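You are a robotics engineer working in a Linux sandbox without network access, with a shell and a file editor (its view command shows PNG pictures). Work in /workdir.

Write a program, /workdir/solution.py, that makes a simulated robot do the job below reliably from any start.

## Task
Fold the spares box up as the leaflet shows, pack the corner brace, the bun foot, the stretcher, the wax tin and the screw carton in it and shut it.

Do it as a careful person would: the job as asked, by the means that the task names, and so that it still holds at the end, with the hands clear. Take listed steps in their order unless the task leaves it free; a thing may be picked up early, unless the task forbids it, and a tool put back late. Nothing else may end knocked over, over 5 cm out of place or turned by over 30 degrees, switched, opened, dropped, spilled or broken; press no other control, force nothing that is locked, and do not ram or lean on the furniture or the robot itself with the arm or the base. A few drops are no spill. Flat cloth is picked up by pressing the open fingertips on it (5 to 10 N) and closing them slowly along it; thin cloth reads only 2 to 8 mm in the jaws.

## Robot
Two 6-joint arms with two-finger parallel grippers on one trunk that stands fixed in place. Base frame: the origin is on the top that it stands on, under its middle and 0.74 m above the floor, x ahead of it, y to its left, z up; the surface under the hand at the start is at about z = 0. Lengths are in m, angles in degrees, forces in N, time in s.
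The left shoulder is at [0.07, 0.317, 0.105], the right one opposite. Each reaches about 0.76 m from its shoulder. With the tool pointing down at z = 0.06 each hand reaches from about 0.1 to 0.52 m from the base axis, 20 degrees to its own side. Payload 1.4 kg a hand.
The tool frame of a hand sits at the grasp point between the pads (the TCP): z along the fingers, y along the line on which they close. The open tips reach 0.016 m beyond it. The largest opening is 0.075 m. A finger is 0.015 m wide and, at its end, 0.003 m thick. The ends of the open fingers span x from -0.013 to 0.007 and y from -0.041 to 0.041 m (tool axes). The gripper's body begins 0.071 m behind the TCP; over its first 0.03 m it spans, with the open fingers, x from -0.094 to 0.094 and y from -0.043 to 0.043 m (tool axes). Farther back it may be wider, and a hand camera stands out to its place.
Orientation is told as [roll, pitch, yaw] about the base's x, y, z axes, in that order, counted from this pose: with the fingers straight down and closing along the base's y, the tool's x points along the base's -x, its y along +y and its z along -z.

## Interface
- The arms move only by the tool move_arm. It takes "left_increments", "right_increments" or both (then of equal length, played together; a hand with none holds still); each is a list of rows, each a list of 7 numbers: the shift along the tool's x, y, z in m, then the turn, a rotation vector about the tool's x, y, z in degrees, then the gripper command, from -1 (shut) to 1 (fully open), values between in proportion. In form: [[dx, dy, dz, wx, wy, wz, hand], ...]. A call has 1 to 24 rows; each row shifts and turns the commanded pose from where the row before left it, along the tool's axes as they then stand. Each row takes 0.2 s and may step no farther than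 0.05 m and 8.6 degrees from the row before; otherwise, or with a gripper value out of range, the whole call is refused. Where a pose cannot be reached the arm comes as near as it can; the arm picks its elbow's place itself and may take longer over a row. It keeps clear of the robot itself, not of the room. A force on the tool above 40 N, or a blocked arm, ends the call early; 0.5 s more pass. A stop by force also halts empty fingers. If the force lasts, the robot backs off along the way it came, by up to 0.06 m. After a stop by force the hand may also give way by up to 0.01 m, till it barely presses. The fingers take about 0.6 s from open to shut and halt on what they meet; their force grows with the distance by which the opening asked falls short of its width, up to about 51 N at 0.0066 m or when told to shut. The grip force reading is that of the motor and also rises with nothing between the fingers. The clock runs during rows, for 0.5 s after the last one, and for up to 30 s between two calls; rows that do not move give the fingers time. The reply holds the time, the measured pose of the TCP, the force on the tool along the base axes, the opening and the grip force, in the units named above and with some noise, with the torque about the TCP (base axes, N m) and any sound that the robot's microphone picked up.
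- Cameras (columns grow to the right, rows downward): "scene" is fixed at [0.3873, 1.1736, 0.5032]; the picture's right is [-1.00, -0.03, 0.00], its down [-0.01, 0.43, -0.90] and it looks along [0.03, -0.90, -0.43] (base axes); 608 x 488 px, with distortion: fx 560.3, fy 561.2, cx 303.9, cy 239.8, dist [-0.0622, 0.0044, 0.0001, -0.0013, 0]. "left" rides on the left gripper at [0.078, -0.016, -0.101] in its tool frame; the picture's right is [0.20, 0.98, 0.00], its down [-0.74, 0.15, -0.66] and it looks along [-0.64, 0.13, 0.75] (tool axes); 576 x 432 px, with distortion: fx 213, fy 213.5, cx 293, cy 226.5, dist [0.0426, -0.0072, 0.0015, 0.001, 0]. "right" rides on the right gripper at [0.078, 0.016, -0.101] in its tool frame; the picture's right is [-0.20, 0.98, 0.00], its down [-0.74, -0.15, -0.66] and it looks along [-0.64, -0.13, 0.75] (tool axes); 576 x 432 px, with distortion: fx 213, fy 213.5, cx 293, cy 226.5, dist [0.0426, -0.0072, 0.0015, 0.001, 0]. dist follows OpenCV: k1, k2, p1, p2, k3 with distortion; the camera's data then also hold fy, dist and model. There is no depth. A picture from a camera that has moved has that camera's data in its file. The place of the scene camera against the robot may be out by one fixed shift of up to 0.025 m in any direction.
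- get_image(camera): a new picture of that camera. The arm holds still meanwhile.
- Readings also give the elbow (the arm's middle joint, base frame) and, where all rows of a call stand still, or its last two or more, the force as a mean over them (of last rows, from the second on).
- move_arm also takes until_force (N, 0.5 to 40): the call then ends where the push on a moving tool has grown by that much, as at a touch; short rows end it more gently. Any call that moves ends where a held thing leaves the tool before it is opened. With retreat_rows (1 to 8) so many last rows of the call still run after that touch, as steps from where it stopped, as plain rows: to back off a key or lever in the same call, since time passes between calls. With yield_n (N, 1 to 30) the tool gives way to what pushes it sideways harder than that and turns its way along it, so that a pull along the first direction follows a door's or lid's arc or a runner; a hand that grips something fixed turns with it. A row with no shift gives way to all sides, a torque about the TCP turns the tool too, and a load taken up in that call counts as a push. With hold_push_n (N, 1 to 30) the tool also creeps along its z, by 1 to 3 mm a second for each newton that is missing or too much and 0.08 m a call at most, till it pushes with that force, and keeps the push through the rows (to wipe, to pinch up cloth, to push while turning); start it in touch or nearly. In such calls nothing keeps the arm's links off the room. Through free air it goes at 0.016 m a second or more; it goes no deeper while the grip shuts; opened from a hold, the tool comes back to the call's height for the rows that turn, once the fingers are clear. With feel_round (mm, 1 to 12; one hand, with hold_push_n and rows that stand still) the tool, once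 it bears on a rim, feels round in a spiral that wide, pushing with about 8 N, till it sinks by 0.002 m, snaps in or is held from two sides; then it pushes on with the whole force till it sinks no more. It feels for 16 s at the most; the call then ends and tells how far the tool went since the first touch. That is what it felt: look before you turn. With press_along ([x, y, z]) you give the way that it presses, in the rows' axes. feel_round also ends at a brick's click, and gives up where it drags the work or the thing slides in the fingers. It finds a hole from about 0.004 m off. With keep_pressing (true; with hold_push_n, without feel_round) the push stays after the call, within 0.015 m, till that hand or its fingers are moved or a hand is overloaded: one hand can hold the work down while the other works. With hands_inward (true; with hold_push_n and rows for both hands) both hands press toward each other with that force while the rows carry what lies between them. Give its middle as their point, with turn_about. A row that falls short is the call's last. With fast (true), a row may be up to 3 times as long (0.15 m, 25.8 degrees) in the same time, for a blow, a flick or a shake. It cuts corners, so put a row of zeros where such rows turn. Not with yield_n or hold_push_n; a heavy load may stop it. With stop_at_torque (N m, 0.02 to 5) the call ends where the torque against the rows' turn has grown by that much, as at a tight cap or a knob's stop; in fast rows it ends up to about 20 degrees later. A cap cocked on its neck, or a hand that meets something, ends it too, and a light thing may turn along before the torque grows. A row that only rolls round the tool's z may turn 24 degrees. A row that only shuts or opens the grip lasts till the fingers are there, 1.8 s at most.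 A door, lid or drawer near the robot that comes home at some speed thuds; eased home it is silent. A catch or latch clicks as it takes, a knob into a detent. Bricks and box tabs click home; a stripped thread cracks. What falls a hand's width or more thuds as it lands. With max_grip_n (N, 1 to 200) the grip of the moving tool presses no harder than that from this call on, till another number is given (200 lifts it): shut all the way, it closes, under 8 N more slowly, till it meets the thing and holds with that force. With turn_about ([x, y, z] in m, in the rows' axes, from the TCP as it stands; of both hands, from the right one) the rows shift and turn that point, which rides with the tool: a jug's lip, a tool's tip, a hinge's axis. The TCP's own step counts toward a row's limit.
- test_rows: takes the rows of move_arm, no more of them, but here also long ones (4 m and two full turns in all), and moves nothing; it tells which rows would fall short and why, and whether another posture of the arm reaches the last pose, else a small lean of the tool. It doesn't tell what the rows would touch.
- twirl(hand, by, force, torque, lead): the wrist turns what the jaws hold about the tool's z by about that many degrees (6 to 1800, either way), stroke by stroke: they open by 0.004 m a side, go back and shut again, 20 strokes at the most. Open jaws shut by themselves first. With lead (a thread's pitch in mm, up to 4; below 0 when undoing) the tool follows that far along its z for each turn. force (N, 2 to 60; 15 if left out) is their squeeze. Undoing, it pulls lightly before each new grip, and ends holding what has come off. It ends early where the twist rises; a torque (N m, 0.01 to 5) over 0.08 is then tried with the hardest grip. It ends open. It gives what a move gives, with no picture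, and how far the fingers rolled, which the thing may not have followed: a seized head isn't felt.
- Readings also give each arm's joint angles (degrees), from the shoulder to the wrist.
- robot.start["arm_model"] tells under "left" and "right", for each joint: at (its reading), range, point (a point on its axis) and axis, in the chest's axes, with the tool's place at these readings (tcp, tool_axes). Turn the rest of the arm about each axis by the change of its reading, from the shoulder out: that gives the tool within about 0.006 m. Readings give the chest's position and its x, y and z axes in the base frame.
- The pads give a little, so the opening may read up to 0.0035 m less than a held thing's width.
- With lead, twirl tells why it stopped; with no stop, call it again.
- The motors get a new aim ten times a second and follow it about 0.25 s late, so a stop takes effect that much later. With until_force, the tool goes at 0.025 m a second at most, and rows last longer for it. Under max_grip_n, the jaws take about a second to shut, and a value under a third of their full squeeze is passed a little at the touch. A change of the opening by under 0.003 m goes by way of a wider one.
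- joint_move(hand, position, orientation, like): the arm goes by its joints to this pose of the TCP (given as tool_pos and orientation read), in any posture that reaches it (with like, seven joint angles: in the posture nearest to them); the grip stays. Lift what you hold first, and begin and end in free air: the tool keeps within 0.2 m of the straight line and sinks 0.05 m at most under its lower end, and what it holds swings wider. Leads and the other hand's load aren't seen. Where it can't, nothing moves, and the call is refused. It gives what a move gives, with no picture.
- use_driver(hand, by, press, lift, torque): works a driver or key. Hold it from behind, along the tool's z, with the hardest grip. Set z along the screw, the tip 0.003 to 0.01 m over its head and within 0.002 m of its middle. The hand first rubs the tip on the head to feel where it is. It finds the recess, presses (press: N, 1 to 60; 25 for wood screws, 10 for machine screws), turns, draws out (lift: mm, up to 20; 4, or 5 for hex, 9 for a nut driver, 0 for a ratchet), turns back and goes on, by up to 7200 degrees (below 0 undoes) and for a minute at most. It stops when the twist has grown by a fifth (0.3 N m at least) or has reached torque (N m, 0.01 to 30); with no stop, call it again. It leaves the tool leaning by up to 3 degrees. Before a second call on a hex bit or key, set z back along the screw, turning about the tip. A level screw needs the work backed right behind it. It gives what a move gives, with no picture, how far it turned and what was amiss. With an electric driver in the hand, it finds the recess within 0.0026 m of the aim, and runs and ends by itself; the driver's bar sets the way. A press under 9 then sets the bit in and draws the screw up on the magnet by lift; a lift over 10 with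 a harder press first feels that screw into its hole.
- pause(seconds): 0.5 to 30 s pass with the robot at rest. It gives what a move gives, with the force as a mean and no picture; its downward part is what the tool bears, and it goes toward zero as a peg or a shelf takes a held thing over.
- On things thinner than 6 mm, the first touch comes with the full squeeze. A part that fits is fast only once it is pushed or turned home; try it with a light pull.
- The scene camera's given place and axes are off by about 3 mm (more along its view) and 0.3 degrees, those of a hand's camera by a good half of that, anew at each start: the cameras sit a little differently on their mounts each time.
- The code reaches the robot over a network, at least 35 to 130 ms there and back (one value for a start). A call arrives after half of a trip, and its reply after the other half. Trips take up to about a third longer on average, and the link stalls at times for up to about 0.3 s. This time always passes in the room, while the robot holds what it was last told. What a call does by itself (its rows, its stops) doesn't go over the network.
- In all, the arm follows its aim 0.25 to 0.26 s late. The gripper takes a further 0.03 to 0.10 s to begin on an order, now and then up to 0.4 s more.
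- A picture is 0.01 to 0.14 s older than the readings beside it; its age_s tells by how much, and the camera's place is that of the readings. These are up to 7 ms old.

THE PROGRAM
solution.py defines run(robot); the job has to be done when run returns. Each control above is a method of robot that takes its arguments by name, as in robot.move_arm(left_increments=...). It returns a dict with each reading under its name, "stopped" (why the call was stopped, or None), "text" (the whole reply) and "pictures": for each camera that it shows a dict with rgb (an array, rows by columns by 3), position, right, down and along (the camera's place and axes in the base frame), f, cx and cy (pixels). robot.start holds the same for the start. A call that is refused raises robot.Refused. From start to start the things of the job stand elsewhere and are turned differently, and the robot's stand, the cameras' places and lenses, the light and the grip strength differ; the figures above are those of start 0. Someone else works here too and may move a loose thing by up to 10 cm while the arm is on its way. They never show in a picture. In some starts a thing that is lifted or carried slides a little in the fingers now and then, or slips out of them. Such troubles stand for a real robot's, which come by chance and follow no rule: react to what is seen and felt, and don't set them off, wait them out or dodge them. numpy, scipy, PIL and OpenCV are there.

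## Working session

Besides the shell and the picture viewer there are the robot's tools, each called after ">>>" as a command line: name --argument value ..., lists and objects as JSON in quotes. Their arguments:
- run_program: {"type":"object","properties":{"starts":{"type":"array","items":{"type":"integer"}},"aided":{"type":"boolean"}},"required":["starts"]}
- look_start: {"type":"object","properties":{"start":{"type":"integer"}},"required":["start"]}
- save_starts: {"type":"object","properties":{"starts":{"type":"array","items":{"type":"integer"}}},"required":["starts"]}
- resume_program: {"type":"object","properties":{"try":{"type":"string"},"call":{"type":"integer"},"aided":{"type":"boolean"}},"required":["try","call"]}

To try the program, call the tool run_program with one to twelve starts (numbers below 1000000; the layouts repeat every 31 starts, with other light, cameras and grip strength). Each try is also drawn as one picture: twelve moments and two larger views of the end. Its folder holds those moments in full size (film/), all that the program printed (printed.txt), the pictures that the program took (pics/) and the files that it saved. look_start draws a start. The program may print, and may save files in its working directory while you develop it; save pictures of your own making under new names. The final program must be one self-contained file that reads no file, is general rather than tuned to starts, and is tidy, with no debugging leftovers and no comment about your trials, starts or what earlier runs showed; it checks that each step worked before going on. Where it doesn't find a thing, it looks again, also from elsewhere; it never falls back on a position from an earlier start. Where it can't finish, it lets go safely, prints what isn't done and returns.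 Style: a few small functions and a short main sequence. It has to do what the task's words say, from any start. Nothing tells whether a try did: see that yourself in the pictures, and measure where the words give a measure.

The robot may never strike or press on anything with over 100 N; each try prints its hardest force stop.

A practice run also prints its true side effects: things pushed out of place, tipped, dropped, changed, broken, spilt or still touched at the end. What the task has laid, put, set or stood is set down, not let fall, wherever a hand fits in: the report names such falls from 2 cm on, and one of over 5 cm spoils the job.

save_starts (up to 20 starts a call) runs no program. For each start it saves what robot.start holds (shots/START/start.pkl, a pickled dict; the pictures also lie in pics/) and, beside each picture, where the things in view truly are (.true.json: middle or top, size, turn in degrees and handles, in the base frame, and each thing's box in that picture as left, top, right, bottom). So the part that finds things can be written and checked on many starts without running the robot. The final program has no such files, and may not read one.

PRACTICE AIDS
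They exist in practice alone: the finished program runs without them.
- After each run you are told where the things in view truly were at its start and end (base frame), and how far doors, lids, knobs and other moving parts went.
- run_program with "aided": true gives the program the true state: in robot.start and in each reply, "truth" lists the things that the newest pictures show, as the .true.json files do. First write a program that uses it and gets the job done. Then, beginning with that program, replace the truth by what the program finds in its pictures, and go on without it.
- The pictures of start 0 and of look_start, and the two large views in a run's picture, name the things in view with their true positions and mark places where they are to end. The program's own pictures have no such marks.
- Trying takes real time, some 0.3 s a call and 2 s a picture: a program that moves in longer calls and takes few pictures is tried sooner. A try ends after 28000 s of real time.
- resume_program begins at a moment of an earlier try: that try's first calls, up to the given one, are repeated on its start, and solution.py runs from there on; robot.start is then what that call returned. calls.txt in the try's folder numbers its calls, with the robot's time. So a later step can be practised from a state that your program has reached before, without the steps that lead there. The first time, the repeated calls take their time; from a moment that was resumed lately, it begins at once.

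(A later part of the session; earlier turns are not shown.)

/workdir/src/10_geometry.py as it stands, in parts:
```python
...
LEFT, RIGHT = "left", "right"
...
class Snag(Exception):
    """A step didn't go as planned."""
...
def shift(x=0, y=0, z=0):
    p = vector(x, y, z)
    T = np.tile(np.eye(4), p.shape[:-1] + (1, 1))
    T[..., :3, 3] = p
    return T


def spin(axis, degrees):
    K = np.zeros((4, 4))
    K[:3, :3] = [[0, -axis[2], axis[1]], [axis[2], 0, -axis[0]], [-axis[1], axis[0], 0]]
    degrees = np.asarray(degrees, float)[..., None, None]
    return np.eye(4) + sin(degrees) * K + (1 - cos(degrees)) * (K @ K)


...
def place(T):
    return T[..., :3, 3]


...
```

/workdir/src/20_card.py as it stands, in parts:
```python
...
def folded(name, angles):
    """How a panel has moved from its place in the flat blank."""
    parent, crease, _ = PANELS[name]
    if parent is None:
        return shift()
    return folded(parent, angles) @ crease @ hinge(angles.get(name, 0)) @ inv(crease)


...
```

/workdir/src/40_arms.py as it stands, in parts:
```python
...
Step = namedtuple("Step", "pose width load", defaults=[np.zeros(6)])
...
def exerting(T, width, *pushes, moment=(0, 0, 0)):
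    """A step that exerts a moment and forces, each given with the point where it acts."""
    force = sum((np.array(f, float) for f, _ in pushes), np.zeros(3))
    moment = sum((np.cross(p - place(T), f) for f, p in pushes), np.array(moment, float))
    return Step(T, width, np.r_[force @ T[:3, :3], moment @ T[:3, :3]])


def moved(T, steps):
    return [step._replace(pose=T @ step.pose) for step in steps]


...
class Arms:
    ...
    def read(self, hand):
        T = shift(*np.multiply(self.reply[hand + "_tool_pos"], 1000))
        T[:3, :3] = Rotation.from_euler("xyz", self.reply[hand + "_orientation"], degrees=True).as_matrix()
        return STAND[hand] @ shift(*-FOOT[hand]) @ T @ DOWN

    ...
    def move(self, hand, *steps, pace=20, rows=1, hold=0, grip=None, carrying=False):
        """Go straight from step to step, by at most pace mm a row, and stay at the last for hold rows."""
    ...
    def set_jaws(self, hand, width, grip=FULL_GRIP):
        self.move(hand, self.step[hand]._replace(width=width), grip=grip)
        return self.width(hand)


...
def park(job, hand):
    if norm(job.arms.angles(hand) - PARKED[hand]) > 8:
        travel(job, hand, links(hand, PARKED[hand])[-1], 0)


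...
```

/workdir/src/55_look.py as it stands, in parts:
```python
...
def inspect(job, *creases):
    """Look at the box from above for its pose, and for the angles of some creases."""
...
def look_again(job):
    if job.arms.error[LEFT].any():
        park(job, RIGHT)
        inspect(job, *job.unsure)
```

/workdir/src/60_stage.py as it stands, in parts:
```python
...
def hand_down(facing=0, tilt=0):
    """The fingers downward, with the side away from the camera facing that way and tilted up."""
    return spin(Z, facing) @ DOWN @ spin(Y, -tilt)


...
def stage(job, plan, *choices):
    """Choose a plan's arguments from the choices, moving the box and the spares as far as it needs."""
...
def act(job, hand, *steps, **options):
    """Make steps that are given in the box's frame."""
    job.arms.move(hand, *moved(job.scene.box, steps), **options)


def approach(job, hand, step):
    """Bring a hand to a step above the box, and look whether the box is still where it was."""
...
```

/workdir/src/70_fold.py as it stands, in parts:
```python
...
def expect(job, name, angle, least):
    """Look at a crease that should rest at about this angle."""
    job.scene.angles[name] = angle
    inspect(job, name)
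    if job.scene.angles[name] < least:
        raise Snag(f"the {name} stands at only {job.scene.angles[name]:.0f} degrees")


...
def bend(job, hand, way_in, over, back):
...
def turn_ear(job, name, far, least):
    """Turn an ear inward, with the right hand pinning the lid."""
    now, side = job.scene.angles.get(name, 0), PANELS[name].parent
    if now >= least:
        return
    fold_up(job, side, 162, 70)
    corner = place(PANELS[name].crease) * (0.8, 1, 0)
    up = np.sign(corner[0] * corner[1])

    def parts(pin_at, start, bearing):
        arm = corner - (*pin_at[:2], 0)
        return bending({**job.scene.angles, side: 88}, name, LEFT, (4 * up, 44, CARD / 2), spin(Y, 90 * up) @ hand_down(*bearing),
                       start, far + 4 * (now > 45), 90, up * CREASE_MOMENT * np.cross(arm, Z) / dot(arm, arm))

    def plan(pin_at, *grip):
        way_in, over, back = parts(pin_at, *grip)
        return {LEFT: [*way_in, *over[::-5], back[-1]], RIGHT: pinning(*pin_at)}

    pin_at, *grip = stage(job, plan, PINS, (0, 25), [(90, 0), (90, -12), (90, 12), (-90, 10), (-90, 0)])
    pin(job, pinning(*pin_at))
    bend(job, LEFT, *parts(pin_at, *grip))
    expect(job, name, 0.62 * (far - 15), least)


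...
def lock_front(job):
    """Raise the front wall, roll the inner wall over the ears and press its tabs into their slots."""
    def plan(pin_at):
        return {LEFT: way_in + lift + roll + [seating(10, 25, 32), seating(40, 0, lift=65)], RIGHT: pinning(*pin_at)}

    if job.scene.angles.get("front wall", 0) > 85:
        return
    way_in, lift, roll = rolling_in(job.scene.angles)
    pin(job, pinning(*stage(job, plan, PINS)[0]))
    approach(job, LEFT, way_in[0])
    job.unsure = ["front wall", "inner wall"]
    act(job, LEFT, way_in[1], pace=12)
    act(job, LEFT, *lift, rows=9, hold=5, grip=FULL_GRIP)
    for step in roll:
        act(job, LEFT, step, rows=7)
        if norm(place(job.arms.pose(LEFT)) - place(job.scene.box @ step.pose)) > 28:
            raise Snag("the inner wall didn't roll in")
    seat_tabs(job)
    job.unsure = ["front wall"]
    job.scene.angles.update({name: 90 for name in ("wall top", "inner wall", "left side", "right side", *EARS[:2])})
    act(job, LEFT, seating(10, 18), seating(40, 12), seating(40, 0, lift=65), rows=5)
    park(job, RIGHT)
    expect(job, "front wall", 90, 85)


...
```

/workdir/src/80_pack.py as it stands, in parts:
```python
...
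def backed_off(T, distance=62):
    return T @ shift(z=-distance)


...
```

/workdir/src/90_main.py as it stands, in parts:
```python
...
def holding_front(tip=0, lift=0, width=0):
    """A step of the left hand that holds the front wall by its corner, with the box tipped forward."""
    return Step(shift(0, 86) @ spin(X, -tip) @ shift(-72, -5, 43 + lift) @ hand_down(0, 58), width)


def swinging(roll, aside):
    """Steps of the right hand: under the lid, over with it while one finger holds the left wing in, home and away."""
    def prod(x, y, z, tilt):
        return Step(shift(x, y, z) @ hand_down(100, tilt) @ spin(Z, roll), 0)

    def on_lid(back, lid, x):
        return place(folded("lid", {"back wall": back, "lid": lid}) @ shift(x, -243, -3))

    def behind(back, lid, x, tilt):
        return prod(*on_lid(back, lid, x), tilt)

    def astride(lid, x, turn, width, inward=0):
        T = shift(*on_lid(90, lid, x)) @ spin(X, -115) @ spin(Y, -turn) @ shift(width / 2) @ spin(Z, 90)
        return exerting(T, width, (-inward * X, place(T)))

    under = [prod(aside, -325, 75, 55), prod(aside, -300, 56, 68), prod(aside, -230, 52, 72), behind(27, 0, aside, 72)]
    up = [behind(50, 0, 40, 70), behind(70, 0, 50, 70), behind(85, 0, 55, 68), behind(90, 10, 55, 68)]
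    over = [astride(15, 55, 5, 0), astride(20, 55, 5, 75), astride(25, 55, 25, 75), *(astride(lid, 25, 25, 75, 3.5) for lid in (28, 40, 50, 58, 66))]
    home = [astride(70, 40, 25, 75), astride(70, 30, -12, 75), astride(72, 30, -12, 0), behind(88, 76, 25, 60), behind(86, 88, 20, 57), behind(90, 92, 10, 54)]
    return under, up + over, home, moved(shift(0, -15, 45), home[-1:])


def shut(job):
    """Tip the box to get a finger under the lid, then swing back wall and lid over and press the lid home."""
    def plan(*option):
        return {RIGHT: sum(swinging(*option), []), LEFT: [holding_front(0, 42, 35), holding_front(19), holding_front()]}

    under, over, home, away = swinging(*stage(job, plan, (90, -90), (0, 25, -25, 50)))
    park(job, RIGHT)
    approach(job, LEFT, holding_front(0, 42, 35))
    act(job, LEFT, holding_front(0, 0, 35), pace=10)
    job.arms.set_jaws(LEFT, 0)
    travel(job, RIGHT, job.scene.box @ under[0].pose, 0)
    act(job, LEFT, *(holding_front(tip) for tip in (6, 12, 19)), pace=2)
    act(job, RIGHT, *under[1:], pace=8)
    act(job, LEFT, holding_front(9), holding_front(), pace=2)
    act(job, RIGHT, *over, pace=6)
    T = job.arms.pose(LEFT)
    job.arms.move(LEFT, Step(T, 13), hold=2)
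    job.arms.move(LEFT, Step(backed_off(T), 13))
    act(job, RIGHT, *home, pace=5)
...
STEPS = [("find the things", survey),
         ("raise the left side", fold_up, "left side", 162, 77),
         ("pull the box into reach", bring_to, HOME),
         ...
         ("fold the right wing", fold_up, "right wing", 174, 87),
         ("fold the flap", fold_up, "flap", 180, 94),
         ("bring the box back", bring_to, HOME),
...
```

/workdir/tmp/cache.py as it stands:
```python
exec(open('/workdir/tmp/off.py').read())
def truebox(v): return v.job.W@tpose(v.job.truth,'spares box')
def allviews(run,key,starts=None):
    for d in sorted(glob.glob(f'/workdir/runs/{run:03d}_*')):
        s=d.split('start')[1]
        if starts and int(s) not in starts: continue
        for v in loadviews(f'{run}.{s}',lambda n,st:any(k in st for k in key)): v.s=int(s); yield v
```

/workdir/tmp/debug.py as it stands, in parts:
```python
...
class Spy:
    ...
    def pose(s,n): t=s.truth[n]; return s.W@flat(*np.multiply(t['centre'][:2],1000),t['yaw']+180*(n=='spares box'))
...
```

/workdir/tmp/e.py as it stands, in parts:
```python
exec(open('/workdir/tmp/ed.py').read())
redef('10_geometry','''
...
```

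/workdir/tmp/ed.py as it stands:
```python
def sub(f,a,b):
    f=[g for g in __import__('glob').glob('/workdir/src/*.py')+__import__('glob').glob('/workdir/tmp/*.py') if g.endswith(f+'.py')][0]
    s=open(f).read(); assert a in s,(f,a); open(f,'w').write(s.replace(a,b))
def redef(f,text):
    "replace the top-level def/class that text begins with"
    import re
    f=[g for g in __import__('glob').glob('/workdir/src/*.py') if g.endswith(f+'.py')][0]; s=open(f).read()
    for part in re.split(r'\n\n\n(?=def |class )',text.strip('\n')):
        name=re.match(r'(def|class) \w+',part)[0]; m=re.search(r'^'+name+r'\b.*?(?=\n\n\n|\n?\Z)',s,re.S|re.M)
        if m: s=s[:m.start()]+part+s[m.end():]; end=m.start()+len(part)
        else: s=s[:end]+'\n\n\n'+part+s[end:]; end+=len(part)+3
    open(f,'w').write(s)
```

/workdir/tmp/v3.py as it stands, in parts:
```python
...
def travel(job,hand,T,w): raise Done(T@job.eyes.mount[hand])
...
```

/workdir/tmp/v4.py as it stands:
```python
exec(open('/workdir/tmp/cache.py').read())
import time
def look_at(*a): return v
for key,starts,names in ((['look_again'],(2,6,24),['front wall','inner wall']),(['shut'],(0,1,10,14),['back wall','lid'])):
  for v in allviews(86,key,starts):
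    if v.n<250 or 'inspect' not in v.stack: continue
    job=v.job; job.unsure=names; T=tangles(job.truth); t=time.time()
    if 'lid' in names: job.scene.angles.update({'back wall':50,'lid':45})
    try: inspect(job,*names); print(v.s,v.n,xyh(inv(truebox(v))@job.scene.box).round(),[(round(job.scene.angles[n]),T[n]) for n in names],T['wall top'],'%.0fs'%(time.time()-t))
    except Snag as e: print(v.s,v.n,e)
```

```bash
cd /workdir; cat > tmp/e1.py <<'EOF'
exec(open('/workdir/tmp/ed.py').read())
sub('70_fold','''    if job.scene.angles.get("front wall", 0) > 85:
        return
''','''    if min(job.scene.angles.get(name, 0) for name in ("front wall", "wall top")) > 82:
        return
    job.scene.angles["wall top"] = 5
''')
sub('70_fold','expect(job, "front wall", 90, 85)','expect(job, "front wall", 90, 82)')
sub('70_fold','''    job.scene.angles[name] = angle
    inspect''','''    job.scene.angles[name], job.unsure = angle, []
    inspect''')
sub('70_fold','''    park(job, RIGHT)
    if now < 62:''','''    park(job, RIGHT)
    job.unsure = [name]
    if now < 62:''')
sub('70_fold','''    bend(job, LEFT, *parts''','''    job.unsure = [name]
    bend(job, LEFT, *parts''')
sub('90_main','"flap", 180, 94','"flap", 184, 94')
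sub('90_main','side", 162, 77','side", 166, 77')
sub('70_fold','side, 162, 70','side, 166, 70')
redef('90_main','''def swinging(roll, aside):
    """Steps of the right hand: under the lid, over with it while one finger holds the left wing in, onto it, and home."""
    def prod(x, y, z, tilt, force=(0, 0, 0)):
        T = shift(x, y, z) @ hand_down(100, tilt) @ spin(Z, roll)
        return exerting(T, 0, (force, place(T)))

    def on_lid(back, lid, x):
        return place(folded("lid", {"back wall": back, "lid": lid}) @ shift(x, -243, -3))

    def behind(back, lid, x, *manner):
        return prod(*on_lid(back, lid, x), *manner)

    def astride(lid, x, turn, width, inward=0):
        T = shift(*on_lid(90, lid, x)) @ spin(X, -115) @ spin(Y, -turn) @ shift(width / 2) @ spin(Z, 90)
        return exerting(T, width, (-inward * X, place(T)))

    under = [prod(aside, -325, 75, 55), prod(aside, -300, 56, 68), prod(aside, -230, 52, 72), behind(27, 0, aside, 72)]
    up = [behind(50, 0, 40, 70), behind(70, 0, 50, 70), behind(85, 0, 55, 68), behind(90, 10, 55, 68)]
    over = [astride(15, 55, 5, 0), astride(20, 55, 5, 75), astride(25, 55, 25, 75),
            *(astride(lid, 25, 25, 75, 3.5) for lid in (28, 40, 50, 58, 66)), astride(68, 45, 22, 75)]
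    onto = [astride(70, 30, -12, 75), astride(72, 30, -12, 0), behind(88, 72, 25, 60, (0, 0, -3))]
    home = [behind(86, 76, 25, 57, (0, -2, -4)), behind(86, 84, 25, 57, (0, -2, -4.5)), behind(90, 92, 25, 54, (0, 0, -6))]
    return under, up + over, onto, home


def shut(job):
    """Tip the box to get a finger under the lid, then swing back wall and lid over and press the lid home."""
    def plan(*option):
        return {RIGHT: sum(swinging(*option), []), LEFT: [holding_front(0, 42, 35), holding_front(19), holding_front()]}

    angles = job.scene.angles
    if is_shut(angles):
        return
    under, over, onto, home = swinging(*stage(job, plan, (90, -90), (0, 25, -25, 50)))
    tip = 19 * (angles.get("back wall", 0) + angles.get("lid", 0) < 30)
    park(job, RIGHT)
    approach(job, LEFT, holding_front(0, 42, 35))
    act(job, LEFT, holding_front(0, 0, 35), pace=10)
    if job.arms.set_jaws(LEFT, 0) < 4:
        raise Snag("the fingers missed the front wall")
    travel(job, RIGHT, job.scene.box @ under[0].pose, 0)
    job.unsure = ["back wall", "lid"]
    angles.update({"back wall": 48, "lid": 40})  # where they spring back to, should the lid not hold
    act(job, LEFT, *(holding_front(tip * part) for part in (0.3, 0.65, 1)), pace=2)
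    act(job, RIGHT, *under[1:], pace=8)
    act(job, LEFT, holding_front(tip / 2), holding_front(), pace=2)
    act(job, RIGHT, *over, pace=6)
    T = job.arms.pose(LEFT)
    job.arms.move(LEFT, Step(T, 13), hold=2)
    job.arms.move(LEFT, Step(backed_off(T), 13))
    act(job, RIGHT, *onto, pace=5, rows=6)
    press_home(job, home)
    park(job, RIGHT)
    inspect(job, *job.unsure)
    if not is_shut(angles):
        raise Snag("the lid didn't stay shut")


def is_shut(angles):
    return angles.get("back wall", 0) > 80 and angles["back wall"] + angles["lid"] > 176


def press_home(job, home):
    """Press the lid down and leave it; where its flap lands on the front wall, tuck that in with the left hand."""
    waiting, clear = job.arms.step[LEFT], Step(home[-1].pose, 0)
    for depth in (8, 14, None):
        with suppress(Snag):
            act(job, RIGHT, *home, pace=5, rows=6, hold=5)
        if job.arms.pose(RIGHT)[2, 3] < 62 or not depth:
            break
        act(job, RIGHT, home[0], rows=5)
        act(job, LEFT, *(moved(shift(0, y, 25), [holding_front()])[0] for y in (20, -depth, 20)), pace=5)
        job.arms.move(LEFT, waiting)
    act(job, RIGHT, clear, *moved(shift(0, -15, 45), [clear]), rows=8)
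''')
EOF
python3 tmp/e1.py; sed -i "s/((\['look_again'\].*'inner wall'\]),(\['shut'\]\(.*\))):/((['expect']\1),):/; s/v.n<250/v.job.scene.angles.get('lid',0)<80/" tmp/v4.py; python3 tmp/v4.py
```

```text
0 534 the box can't be made out
1 583 [ 1. -6. -0.] [(96, 90.5), (86, 92.2)] 80.9 4s
10 607 the box can't be made out
14 672 the box can't be made out
```

```bash
cd /workdir; wc -l src/*; cat src/55_look.py
```

```text
  180 src/10_geometry.py
   59 src/20_card.py
  137 src/30_room.py
  179 src/40_arms.py
  334 src/50_see.py
  139 src/55_look.py
  159 src/60_stage.py
  239 src/70_fold.py
  162 src/80_pack.py
  135 src/90_main.py
 1723 total
# ---------------------------------------------------------------- looking

SEEN = 0.5


def viewpoints(job, hand, target, distance, spread=1.0):
    """Hand poses with room around them whose camera has a point in plain sight; and how steeply each looks down."""
    turn, lean, tilt, ahead, aside, farther = np.random.default_rng(0).uniform(-1, 1, (6, 700))
    outward = target - FOOT[hand]
    T = spin(Z, atan(outward[1], outward[0]) + 70 * spread * turn) @ spin(X, 25 * spread * lean) @ hand_down(0, 22 + 42 * tilt)
    seen = shift(*place(job.eyes.mount[hand])) @ spin(Y, 7 * ahead - 17) @ spin(X, 10 * aside) @ shift(z=distance * (1 + 0.2 * spread * farther))
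    T = shift(*(target - place(T @ seen)).T) @ T
    room = free_room(job, hand, joints(hand, T), 0)
    T, seen = (each[room > np.clip(room.max() - 15, 18, 30)] for each in (T, seen))
    if not len(T):
        raise Snag("there is nowhere to look from")
    return T, -(T @ seen)[:, 2, 2]


def look_at(job, hand, target, distance=250, merit=lambda cameras: 0):
    """A picture of a point from well above it, not from where the hand is, and from a camera pose of high merit."""
    poses, steep = viewpoints(job, hand, target, distance)
    way = norm(joints(hand, poses) - job.arms.angles(hand), axis=1)
    travel(job, hand, poses[np.argmax(steep + merit(poses @ job.eyes.mount[hand]) - way / 600 - (way < 15))], 0)
    return job.eyes.picture(job, hand)


def look_all_round(job, hand, target, count):
    """Pictures of a point from postures as different as can be."""
    poses, steep = viewpoints(job, hand, target, 290, 1.3)
    poses = poses[steep > min(0.6, np.median(steep))]
    q = joints(hand, poses) / (15, 15, 20, 25, 20, 45)
    chosen = [int(np.argmin(norm(joints(hand, poses) - job.arms.angles(hand), axis=1)))]
    while len(chosen) < count:
        chosen.append(int(np.argmax(norm(q[:, None] - q[chosen], axis=-1).min(1))))
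    views = []
    while chosen:
        here = chosen.pop(0)
        with suppress(Snag):
            travel(job, hand, poses[here], 0)
            views.append(job.eyes.picture(job, hand))
        chosen.sort(key=lambda k: norm(q[k] - q[here]))
    return views


def survey(job):
    """Find the blank and the leaflet, learn the arms' errors from the blank, and find the loose things."""
    scene = job.scene
    overview = job.eyes.picture(job, "scene")
    scene.places["leaflet"], _ = fit_thing(scene, "leaflet", [overview], guesses_near(on_bench((400, 200, -90)), 220, 30, 20000), (16, 12, 8, 5, 4))
    scene.box, _ = fit_box(overview, on_bench(HOME), {}, guesses_near(on_bench(HOME), 200, 90, 9000), (25, 18, 12, 8, 5, 3))
    views = []
    for hand, target in ((LEFT, shift(0, -50)), (RIGHT, shift(0, -190))):
        park(job, OTHER[hand])
        views += look_all_round(job, hand, place(scene.box @ target), 14)
    calibrate(job, views)
    scene.places["leaflet"], _ = fit_thing(scene, "leaflet", views, guesses_near(scene.places["leaflet"], 30, 4), (16, 10, 6, 4, 3))
    for name in ("tape measure", "wax tin", "screw carton", "stretcher", "bun foot", "corner brace"):
        hunt(job, name, views)
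    find_spare(job, "tape measure", RIGHT)


def hunt(job, name, views):
    """Find a thing in these pictures, or else look for it all over the bench."""
    spots = [(RIGHT, 380, -200), (RIGHT, 520, -150), (RIGHT, 380, -400), (RIGHT, 230, -150),
             (LEFT, 150, 480), (LEFT, 400, 500), (LEFT, 200, 680), (LEFT, 200, 230), (LEFT, 200, 0)]
    if SOLIDS[name].colour == "wood":
        spots = spots[4:] + spots[:4]
    while True:
        T, score = fit_thing(job.scene, name, views[::-1][:24])
        if score > SEEN:
            job.scene.places[name] = T
            return
        if not spots:
            raise Snag(f"the {name} is nowhere to be seen")
        hand, *spot = spots.pop(0)
        park(job, OTHER[hand])
        views.append(look_at(job, hand, place(on_bench((*spot, 0))), 300))


def check_spare(job, hand, name):
    """Look whether a spare is still where it was, and just where."""
    T, score = fit_thing(job.scene, name, [job.eyes.picture(job, hand)], guesses_near(job.scene.places[name], 8, 8), (4, 2, 1.2, 1))
    if score < 0.25:
        raise Snag(f"the {name} has moved")


def find_spare(job, name, hand):
    """Take a close look at a spare, wherever it has got to."""
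    places = job.scene.places
    for _ in range(3):
        before = places[name]
        view = look_at(job, hand, place(before), 200)
        T, score = fit_thing(job.scene, name, [view], guesses_near(before, 25, 180, 1500))
        if score > SEEN:
            places[name] = T
            return
        hunt(job, name, [view])
    raise Snag(f"the {name} can't be made out")


def check_box(job, hand):
    scene = job.scene
    box, score = fit_box(job.eyes.picture(job, hand), scene.box, scene.angles, guesses_near(scene.box, 8, 2), (5, 3, 2, 1, 0.7))
    if score < 0.15:
        raise Snag("the box has moved")
    scene.move_box(box)


def inspect(job, *creases):
    """Look at the box from above for its pose, and for the angles of some creases."""
    scene = job.scene
    focus = scene.box @ (folded(PANELS[creases[0]].parent, scene.angles) @ PANELS[creases[0]].crease if creases else shift(0, -40))

    def merit(cameras):
        x, y, z = apply(inv(cameras) @ scene.box, rim(scene.angles)).T
        _, outward, up = place(inv(focus) @ cameras).T
        return np.mean((np.abs(x) < 1.25 * z) & (y > -z) & (y < 0.1 * z), axis=0) + 0.3 * ramp(atan(-outward, up), 5, 22)

    view = look_at(job, LEFT, place(focus) * 0.65 + place(scene.box @ shift(0, -70)) * 0.35, 250 if creases else 300, merit)
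    box, score = fit_box(view, scene.box, scene.angles, guesses_near(scene.box, 25, 6), (12, 8, 5, 3, 2, 1), job.unsure)
    if score < 0.4:
        afar = fit_box(view, scene.box, scene.angles, guesses_near(scene.box, 130, 45, 5000), (25, 18, 12, 8, 5, 3, 2, 1), job.unsure)
        box, score = afar if afar[1] > score + 0.05 else (box, score)
    if score < 0.28:
        raise Snag("the box can't be made out")
    for _ in range(2 * bool(creases)):
        scene.angles.update(fit_angles(view, box, scene.angles, creases))
        box, _ = fit_box(view, box, scene.angles, guesses_near(box, 6, 2), (3, 2, 1))
    scene.move_box(box)
    job.unsure = []


def look_again(job):
    if job.arms.error[LEFT].any():
        park(job, RIGHT)
        inspect(job, *job.unsure)
```

```bash
cd /workdir; cat src/50_see.py; cat tmp/v4.py
```

```text
# ---------------------------------------------------------------- pictures

def ramp(value, low, high):
    return np.clip((value - low) / (high - low), 0, 1)


# How much a pixel has each colour, from how much lighter, redder and yellower than the bench it is.
COLOURS = {"card": lambda light, red, yellow: ramp(red + yellow, 0.08, 0.34) * ramp(np.abs(red - 0.66 * yellow), 0.14, 0.08),
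           "wood": lambda light, red, yellow: ramp(red - 0.66 * yellow, 0.04, 0.13) * ramp(red, 0.08, 0.2),
           "yellow": lambda light, red, yellow: ramp(yellow - 1.5 * red, 0.1, 0.3) * ramp(red - 0.09 * yellow, -0.01, 0.02),
           "green": lambda light, red, yellow: ramp(yellow - 1.5 * red, 0.15, 0.45) * ramp(red - 0.09 * yellow, 0.02, -0.01),
           "paper": lambda light, red, yellow: ramp(light, 0.2, 0.45) * ramp(red + yellow, 0.25, 0.15),
           "carton": lambda light, red, yellow: np.maximum(COLOURS["paper"](light + 0.1, red, yellow), ramp(red + yellow, -0.1, -0.3))}


class View:
    """A picture, with its lens, its camera's pose and the part of it that the robot hides."""

    def __init__(self, picture, camera):
        self.camera, self.dist = camera, np.array(picture.get("dist", np.zeros(5)), float)
        self.lens = np.array([[picture["f"], 0, picture["cx"] - 0.5], [0, picture.get("fy", picture["f"]), picture["cy"] - 0.5], [0, 0, 1]])
        self.pose = shift(*np.multiply(picture["position"], 1000))
        self.pose[:3, :3] = Rotation.from_matrix(np.column_stack([picture[k] for k in ("right", "down", "along")])).as_matrix()
        r, g, b = cv2.split(np.log(cv2.GaussianBlur(np.asarray(picture["rgb"], np.float32), (0, 0), 0.7) + 8))
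        self.tones = np.array([g, r - g, g - b])
        self.shown = np.ones(g.shape, np.float32)

    def project(self, points, pose=None):
        """The pixels of points, far outside the picture where the lens can't see them; and pixels to a mm there."""
        pose = self.pose if pose is None else pose
        seen = (points - place(pose)) @ pose[:3, :3]
        depth = np.maximum(seen[..., 2], norm(seen[..., :2], axis=-1) / 4 + 0.1)
        x, y = seen[..., 0] / depth, seen[..., 1] / depth
        k1, k2, p1, p2, k3 = self.dist
        r2 = np.minimum(x * x + y * y, 3.2)
        scale = 1 + r2 * (k1 + r2 * (k2 + r2 * k3))
        u, v = x * scale + 2 * p1 * x * y + p2 * (r2 + 2 * x * x), y * scale + p1 * (r2 + 2 * y * y) + 2 * p2 * x * y
        return vector(u, v) * self.lens.diagonal()[:2] + self.lens[:2, 2], self.lens[0, 0] / depth

    def on_level(self, pixels, z):
        """The points at height z that these pixels show."""
        x, y = cv2.undistortPoints(np.reshape(pixels, (-1, 1, 2)).astype(float), self.lens, self.dist)[:, 0].T
        rays = vector(x, y, 1) @ self.pose[:3, :3].T
        return place(self.pose) + rays * (z - self.pose[2, 3]) / np.minimum(rays[:, 2:], -1e-3)

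    def blot(self, mask, corners):
        """Clear the part of a mask that a convex body covers."""
        hull = cv2.convexHull(self.project(corners)[0].round().astype(np.int32))
        cv2.fillConvexPoly(mask, hull, 0)

    def colour(self, name):
        return COLOURS[name](*self.tones).astype(np.float32)


def sample(image, pixels):
    rows = pixels.reshape(-1, pixels.shape[-2], 2).astype(np.float32)
    return cv2.remap(image, rows, None, cv2.INTER_LINEAR).reshape(pixels.shape[:-1])


class Eyes:
    """Takes pictures, and knows how the cameras sit and how they show the grey of the bench."""

    def __init__(self, robot):
        self.robot, self.grey, self.given = robot, {}, {}
        for hand in FOOT:
            tool = shift(*np.multiply(robot.start[hand + "_tool_pos"], 1000))
            tool[:3, :3] = Rotation.from_matrix(np.transpose(robot.start["arm_model"][hand]["tool_axes"])).as_matrix()
            self.given[hand] = TCP @ inv(tool) @ View(robot.start["pictures"][hand], hand).pose
        self.mount = dict(self.given)

    def picture(self, job, camera):
        view = View(self.robot.get_image(camera=camera)["pictures"][camera], camera)
        if camera in FOOT:
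            q = joints(camera, STAND[camera] @ shift(*-FOOT[camera]) @ view.pose @ inv(self.given[camera]))
            view.joints = q + sag(camera, q)
            view.pose = links(camera, view.joints + job.arms.error[camera])[-1] @ self.mount[camera]
        for hand in FOOT:
            self.hide_arm(view, hand, job.arms.angles(hand), job.arms.width(hand))
        self.balance(view)
        return view

    def hide_arm(self, view, hand, q, width):
        own = len(HAND_BALLS) + 2 if hand == view.camera else 0
        centres = np.vstack([balls(hand, q, width)[own:], apply(STAND[hand], np.outer((30, 90, 150), Z))])
        pixels, scales = view.project(centres)
        for pixel, radius in zip(pixels.astype(int).tolist(), scales * (np.r_[RADII[own:], 45, 45, 45] + 8)):
            cv2.circle(view.shown, pixel, int(min(radius, 250)), 0, -1)
        if own:
            T = view.pose @ inv(self.mount[hand])
            finger = np.vstack([vector(*grid((8, -8), (-1.5, 5), 2)), vector(*grid((9, -72), (-3, 29), -74))]) + Y * width / 2
            for part in (finger, finger * (1, -1, 1), vector(*grid((9, -96), np.array([1, -1]) * max(52, width / 2 + 30), (-72, -150)))):
                view.blot(view.shown, apply(T, part))

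    def balance(self, view):
        """Make the picture's tones relative to the bench's."""
        pixels = view.project(apply(BENCH, vector(*grid(np.arange(0, 360, 12), np.arange(-550, 650, 12), 0))))[0]
        tones = np.array([sample(tone, pixels) for tone in view.tones]).T
        grey = (sample(view.shown, pixels) == 1) & (np.abs(tones[:, 1:].sum(1)) < 0.2) & (tones[:, 0] > 4.2)
        known = self.grey.setdefault(view.camera, [])
        if grey.sum() > 60:
            known.append(np.median(tones[grey], axis=0))
        view.tones -= np.median(known or [(4.7, 0, 0)], axis=0).astype(np.float32)[:, None, None]


def search(score, guesses, reaches, arm):
    """The best of the guesses (x, y, heading), refined at ever shorter reach, and its score; arm is the thing's radius."""
    random = np.random.default_rng(0)
    for reach in reaches:
        scores = np.concatenate([score(flat(*guesses[k:k + 1000].T), reach) for k in range(0, len(guesses), 1000)])
        best = guesses[np.argsort(-scores)[:8]]
        guesses = np.vstack([best, best.repeat(25, 0) + random.normal(size=(200, 3)) * reach * (0.6, 0.6, 35 / arm)])
    return flat(*best[0]), scores.max()


def guesses_near(T, distance, turn, count=200):
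    spread = np.random.default_rng(1).uniform(-1, 1, (count, 3)) * (distance, distance, turn)
    return vector(T[0, 3], T[1, 3], heading(T)) + np.vstack([np.zeros(3), spread])


# ---------------------------------------------------------------- finding the box

def depth_inside(name, points):
    """How far points of the flat blank lie inside a panel's outline."""
    corners = PANELS[name].corners
    inward = np.cross(Z, np.roll(corners, -1, 0) - corners)
    inward /= norm(inward, axis=1)[:, None]
    return (points @ inward.T - dot(corners, inward)).min(-1)


def panel_edges(name):
    """Points on a panel's free edges and on its own crease, the way along them, and which are on the crease."""
    points, along, side = along_outline(PANELS[name].corners, 6)
    crease = (side == len(PANELS[name].corners) - 1) & (name != "floor")
    joined = np.max([depth_inside(other, points + np.cross(along, Z) * 0.3) for other in PANELS], axis=0) > 0
    return [each[crease | ~joined] for each in (points + Z * CARD / 2, along, crease)]


EDGES = {name: panel_edges(name) for name in PANELS}


def box_edges(angles):
    """Points on the box's edges, points a mm along them, a mm outside and on the card's face; and which of them make a line."""
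    points, sharp = [], []
    shape = np.broadcast(0, *angles.values()).shape
    for name, (on, along, crease) in EDGES.items():
        T = np.broadcast_to(folded(name, angles), shape + (4, 4))
        points.append([apply(T, on + offset) for offset in (0, along, np.cross(along, Z), np.outer(~crease, Z * CARD / 2))])
        sharp.append(~crease | (np.broadcast_to(angles.get(name, 0), shape)[..., None] > 40))
    return *np.concatenate(points, axis=-2), np.concatenate(sharp, axis=-1)


def unhidden(points, eye, angles):
    """Which points no panel hides from the eye, all in the box's frame."""
    clear = True
    for name in PANELS:
        T = shift(z=-CARD / 2) @ inv(folded(name, angles))
        a, b = apply(T, points), apply(T, [eye])
        part = a[..., 2] / (a[..., 2] - b[..., 2] + 1e-9)
        clear = clear & ~((part > 0.02) & (part < 1) & (depth_inside(name, a + (b - a) * part[..., None]) > -1.5))
    return clear


def across(view, on, along, outside, pose=None):
    """Pixels of points on edges, the outward way across the edges in the picture, and pixels to a mm."""
    pixels, scale = view.project(on, pose)
    way = (view.project(along, pose)[0] - pixels)[..., ::-1] * (1, -1)
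    way /= norm(way, axis=-1, keepdims=True) + 1e-9
    return pixels, way * np.sign(dot(view.project(outside, pose)[0] - pixels, way))[..., None], scale


def edge_match(view, box, angles, used=slice(None)):
    """A function that tells, for poses of the box, how well each of the edge points used shows, and if it should."""
    *points, sharp = box_edges(angles)
    points, card = [each[..., used, :] for each in points], view.colour("card")
    sharp = sharp[..., used] & unhidden(points[0], place(inv(box) @ view.pose), angles)

    def match(boxes, reach):
        *edges, faces = (apply(boxes, each) for each in points)
        pixels, way, scale = across(view, *edges)
        pixels += way * np.abs(dot(view.project(faces)[0] - pixels, way))[..., None]
        way *= np.maximum(reach * scale, 1.3)[..., None]
        (card_in, light_in, shown_in), (card_out, light_out, shown_out) = (
            [sample(image, side) for image in (card, view.tones[0], view.shown)] for side in (pixels - way, pixels + way))
        shading = card_in * card_out * ramp(np.abs(light_in - light_out), 0.03, 0.3) * (reach < 6)
        shown = sharp * shown_in * shown_out
        return (card_in - card_out + 0.7 * shading) * shown, shown

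    return match


def hangs_on(name, creases):
    return name is not None and (name in creases or hangs_on(PANELS[name].parent, creases))


def fit_box(view, box, angles, guesses, reaches, unsure=()):
    """The pose of the box by the panels that hang on no unsure crease, and the share of their edges that show where they should."""
    sure = np.concatenate([np.full(len(edges[0]), not hangs_on(name, unsure)) for name, edges in EDGES.items()])
    match = edge_match(view, box, angles, np.flatnonzero(sure)[::1 + len(guesses) // 2000])
    fitted, _ = search(lambda boxes, reach: match(boxes, reach)[0].sum(-1) - np.minimum(norm(place(boxes - box), axis=-1), 30) / 6,
                       guesses, reaches, 170)
    found, shown = np.sum(match(fitted, 3), axis=1)
    return fitted, found / (shown + 10)


def fit_angles(view, box, angles, creases):
    """The angles of one or two creases."""
    best, count = 56, (61, 19)[len(creases) - 1]
    for span, reaches in ((60, (2 * len(creases), 4 * len(creases))), (7, (1.5, 3))):
        trials = best + vector(*grid(*[np.linspace(-span, span, count)] * len(creases)))
        match = edge_match(view, box, {**angles, **dict(zip(creases, trials.T))})
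        best = trials[np.argmax(sum((found - 0.1 * shown).sum(-1) for found, shown in (match(box, reach) for reach in reaches)))]
    return dict(zip(creases, best))


def flat_outline():
    """Points on the top edge of the flat blank where it borders on the bench, as box_edges gives them."""
    on, along, outside, _, sharp = box_edges({})
    free = sharp & (np.max([depth_inside(name, on + 7 * (outside - on)) for name in PANELS], axis=0) < -3)
    free &= ~((on[:, 1] > 190) & (np.abs(np.abs(on[:, 0]) - 56) < 20))  # the tabs
    return np.array([on, along, outside])[:, free] + Z * CARD / 2


def find_outline(view, pose, outline, reach):
    """The points of the blank's outline that show within reach pixels of their place, their pixels and the way across."""
    pixels, way, _ = across(view, *outline, pose)
    steps = np.arange(-reach - 2, reach + 2.1, 0.5)
    lines = pixels[:, None] + way[:, None] * steps[:, None]
    profile = sample(view.colour("card") if reach > 4 else view.tones.sum(0), lines)
    drop = profile[:, :-4] - profile[:, 4:]
    peak = np.maximum(drop - 0.7 * drop.max(1, keepdims=True), 0) * (np.abs(np.arange(drop.shape[1]) - drop.argmax(1)[:, None]) < 4)
    offset = peak @ steps[2:-2] / (peak.sum(1) + 1e-9)
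    good = (drop.max(1) > 0.12) & (np.abs(offset) < reach) & (sample(view.shown, lines).min(1) == 1)
    return good, (pixels + way * offset[:, None])[good], way[good]


def calibrate(job, views):
    """Fit the blank's pose and each arm's joint errors, camera mount and stand to the blank's outline."""
    eyes, box, outline = job.eyes, job.scene.box, flat_outline()
    of_arm = [0.5, 0.5, 0.5, 3, 2, 4, 1.5, 1.5, 1.5, 0.15, 0.15, 0.15, 12, 4, 1.5, 0.3, 0.4]
    doubt = np.r_[30, 30, 5, of_arm * 2, np.tile([0.1, 0.05, 0.05, 0.05, 0.05, 0.08], len(views))]
    found = np.zeros(len(doubt))

    def arm(hand, x):
        return motion(FOOT[hand] + x[12:15], (x[15], x[16] - 0.9, 0)), x[:6], eyes.given[hand] @ motion(x[6:9], x[9:12])

    def poses(view, x):
        stand, error, mount = arm(view.camera, x[3:20])
        return stand @ inv(STAND[view.camera]) @ links(view.camera, view.joints + error + x[20:])[-1] @ mount, box @ flat(*x[:3])

    parts = [np.r_[:3, np.arange(3, 20) + 17 * (view.camera == RIGHT), 37 + 6 * k:43 + 6 * k] for k, view in enumerate(views)]
    for reach in (60, 50, 40, 32, 25, 20, 14, 10, 6, 4, 3, 3):
        stiff, misses = np.diag(doubt ** -2.0), []
        pull = stiff @ found
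        for view, part in zip(views, parts):
            camera, blank_pose = poses(view, found[part])
            good, pixels, way = find_outline(view, camera, apply(blank_pose, outline), reach)
            miss = np.array([dot(view.project(apply(B, outline[0, good]), C)[0] - pixels, way)
                             for C, B in (poses(view, x) for x in found[part] + 1e-4 * np.eye(27, 26, -1))])
            slope, weight = (miss[1:] - miss[0]) / 1e-4, 1 / (max(0.45, reach / 8) ** 2 + miss[0] ** 2)
            stiff[np.ix_(part, part)] += slope * weight @ slope.T
            pull[part] += slope * weight @ miss[0]
            misses += [np.median(np.abs(miss[0])) if good.sum() > 20 else reach]
        found -= np.linalg.solve(stiff, pull)
    if np.percentile(misses, 80) > 0.4:
        raise Snag("the blank's outline doesn't fit the pictures")
    for view, part in zip(views, parts):
        view.pose, job.scene.box = poses(view, found[part])
    for hand, x in zip(FOOT, found[3:37].reshape(2, 17)):
        stand, error, eyes.mount[hand] = arm(hand, x)
        job.arms.correct(hand, stand, error)


# ---------------------------------------------------------------- finding the other things

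def looks(name):
    """A thing's colour and the corners of the part of it that has that colour."""
    if name == "leaflet":
        return "paper", apply(spin(X, LEAFLET_SLOPE), vector(*grid((-0.5, 0.5), (0, 1), 0)) * LEAFLET)
    colour, size, _, corners = SOLIDS[name]
    if colour in ("carton", "yellow"):
        corners = corners[corners[:, 2] == size[2]]
    return colour, corners * {"stretcher": (0.85, 0.95, 1), "tape measure": (0.9, 0.9, 1)}.get(name, 1)


def silhouette_match(view, colour, shown, corners, reach):
    """For convex bodies, how much more of a colour lies just inside their outline than outside, and how much shows."""
    pixels, scale = view.project(corners)
    ways = vector(cos(np.arange(0, 360, 15)), sin(np.arange(0, 360, 15)))
    hull = np.take_along_axis(pixels, np.argmax(pixels @ ways.T, axis=1)[..., None], axis=1)
    sides = np.roll(hull, -1, 1) - hull
    length = norm(sides, axis=-1) + 1e-6
    out = sides[..., ::-1] * (1, -1) / length[..., None] * np.maximum(reach * scale.mean(1), 1.2)[:, None, None]
    found = visible = 0
    for part in (0.1, 0.3, 0.5, 0.7, 0.9):
        inner, outer = hull + part * sides - out, hull + part * sides + out
        weight = sample(shown, inner) * sample(shown, outer) * length / length.sum(1, keepdims=True) / 5
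        found, visible = found + dot(sample(colour, inner) - sample(colour, outer), weight), visible + weight.sum(1)
    return np.array([found, visible])


def blob_guesses(view, colour, level):
    """A guess at every heading for each patch of a colour on the bench."""
    _, _, stats, centres = cv2.connectedComponentsWithStats(cv2.morphologyEx(np.uint8(colour > 0.5), cv2.MORPH_CLOSE, np.ones((3, 3))))
    points = view.on_level(centres, level)
    across_bench = apply(inv(BENCH), points)[:, 0]
    area = stats[:, cv2.CC_STAT_AREA] / view.project(points)[1] ** 2
    points = points[(area > 250) & (area < 15000) & (across_bench > -30) & (across_bench < BENCH_DEPTH) & (norm(points, axis=1) < 1150)]
    return [guesses_near(shift(*point), 22, 180, 400) for point in points]


def fit_thing(scene, name, views, guesses=None, reaches=(7, 5, 3, 2, 1.2, 1)):
    """The pose of a thing that fits the pictures best, and how well (0 to 1)."""
    colour_name, corners = looks(name)
    images = []
    for view in views:
        shown = view.shown.copy()
        for other, T in scene.places.items():
            if other != name and looks(other)[0] in ("paper", colour_name):
                view.blot(shown, apply(T, looks(other)[1]))
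        images.append((view, view.colour(colour_name), shown))
    if guesses is None:
        guesses = [each for view, colour, shown in images for each in blob_guesses(view, colour * shown, corners[:, 2].mean())]
        if not guesses:
            return None, 0
        guesses = np.vstack(guesses)[::1 + len(guesses) // 15]

    def score(poses, reach):
        found, visible = sum(silhouette_match(*each, apply(poses, corners), reach) for each in images)
        return found / np.maximum(visible + 0.1, 0.8)

    T, _ = search(score, guesses, reaches, norm(corners[:, :2], axis=1).max())
    return T, score(T[None], max(3, reaches[-1]))[0]


exec(open('/workdir/tmp/cache.py').read())
import time
def look_at(*a): return v
for key,starts,names in ((['expect'],(0,1,10,14),['back wall','lid']),):
  for v in allviews(86,key,starts):
    if v.job.scene.angles.get('lid',0)<80 or 'inspect' not in v.stack: continue
    job=v.job; job.unsure=names; T=tangles(job.truth); t=time.time()
    if 'lid' in names: job.scene.angles.update({'back wall':50,'lid':45})
    try: inspect(job,*names); print(v.s,v.n,xyh(inv(truebox(v))@job.scene.box).round(),[(round(job.scene.angles[n]),T[n]) for n in names],T['wall top'],'%.0fs'%(time.time()-t))
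    except Snag as e: print(v.s,v.n,e)
```

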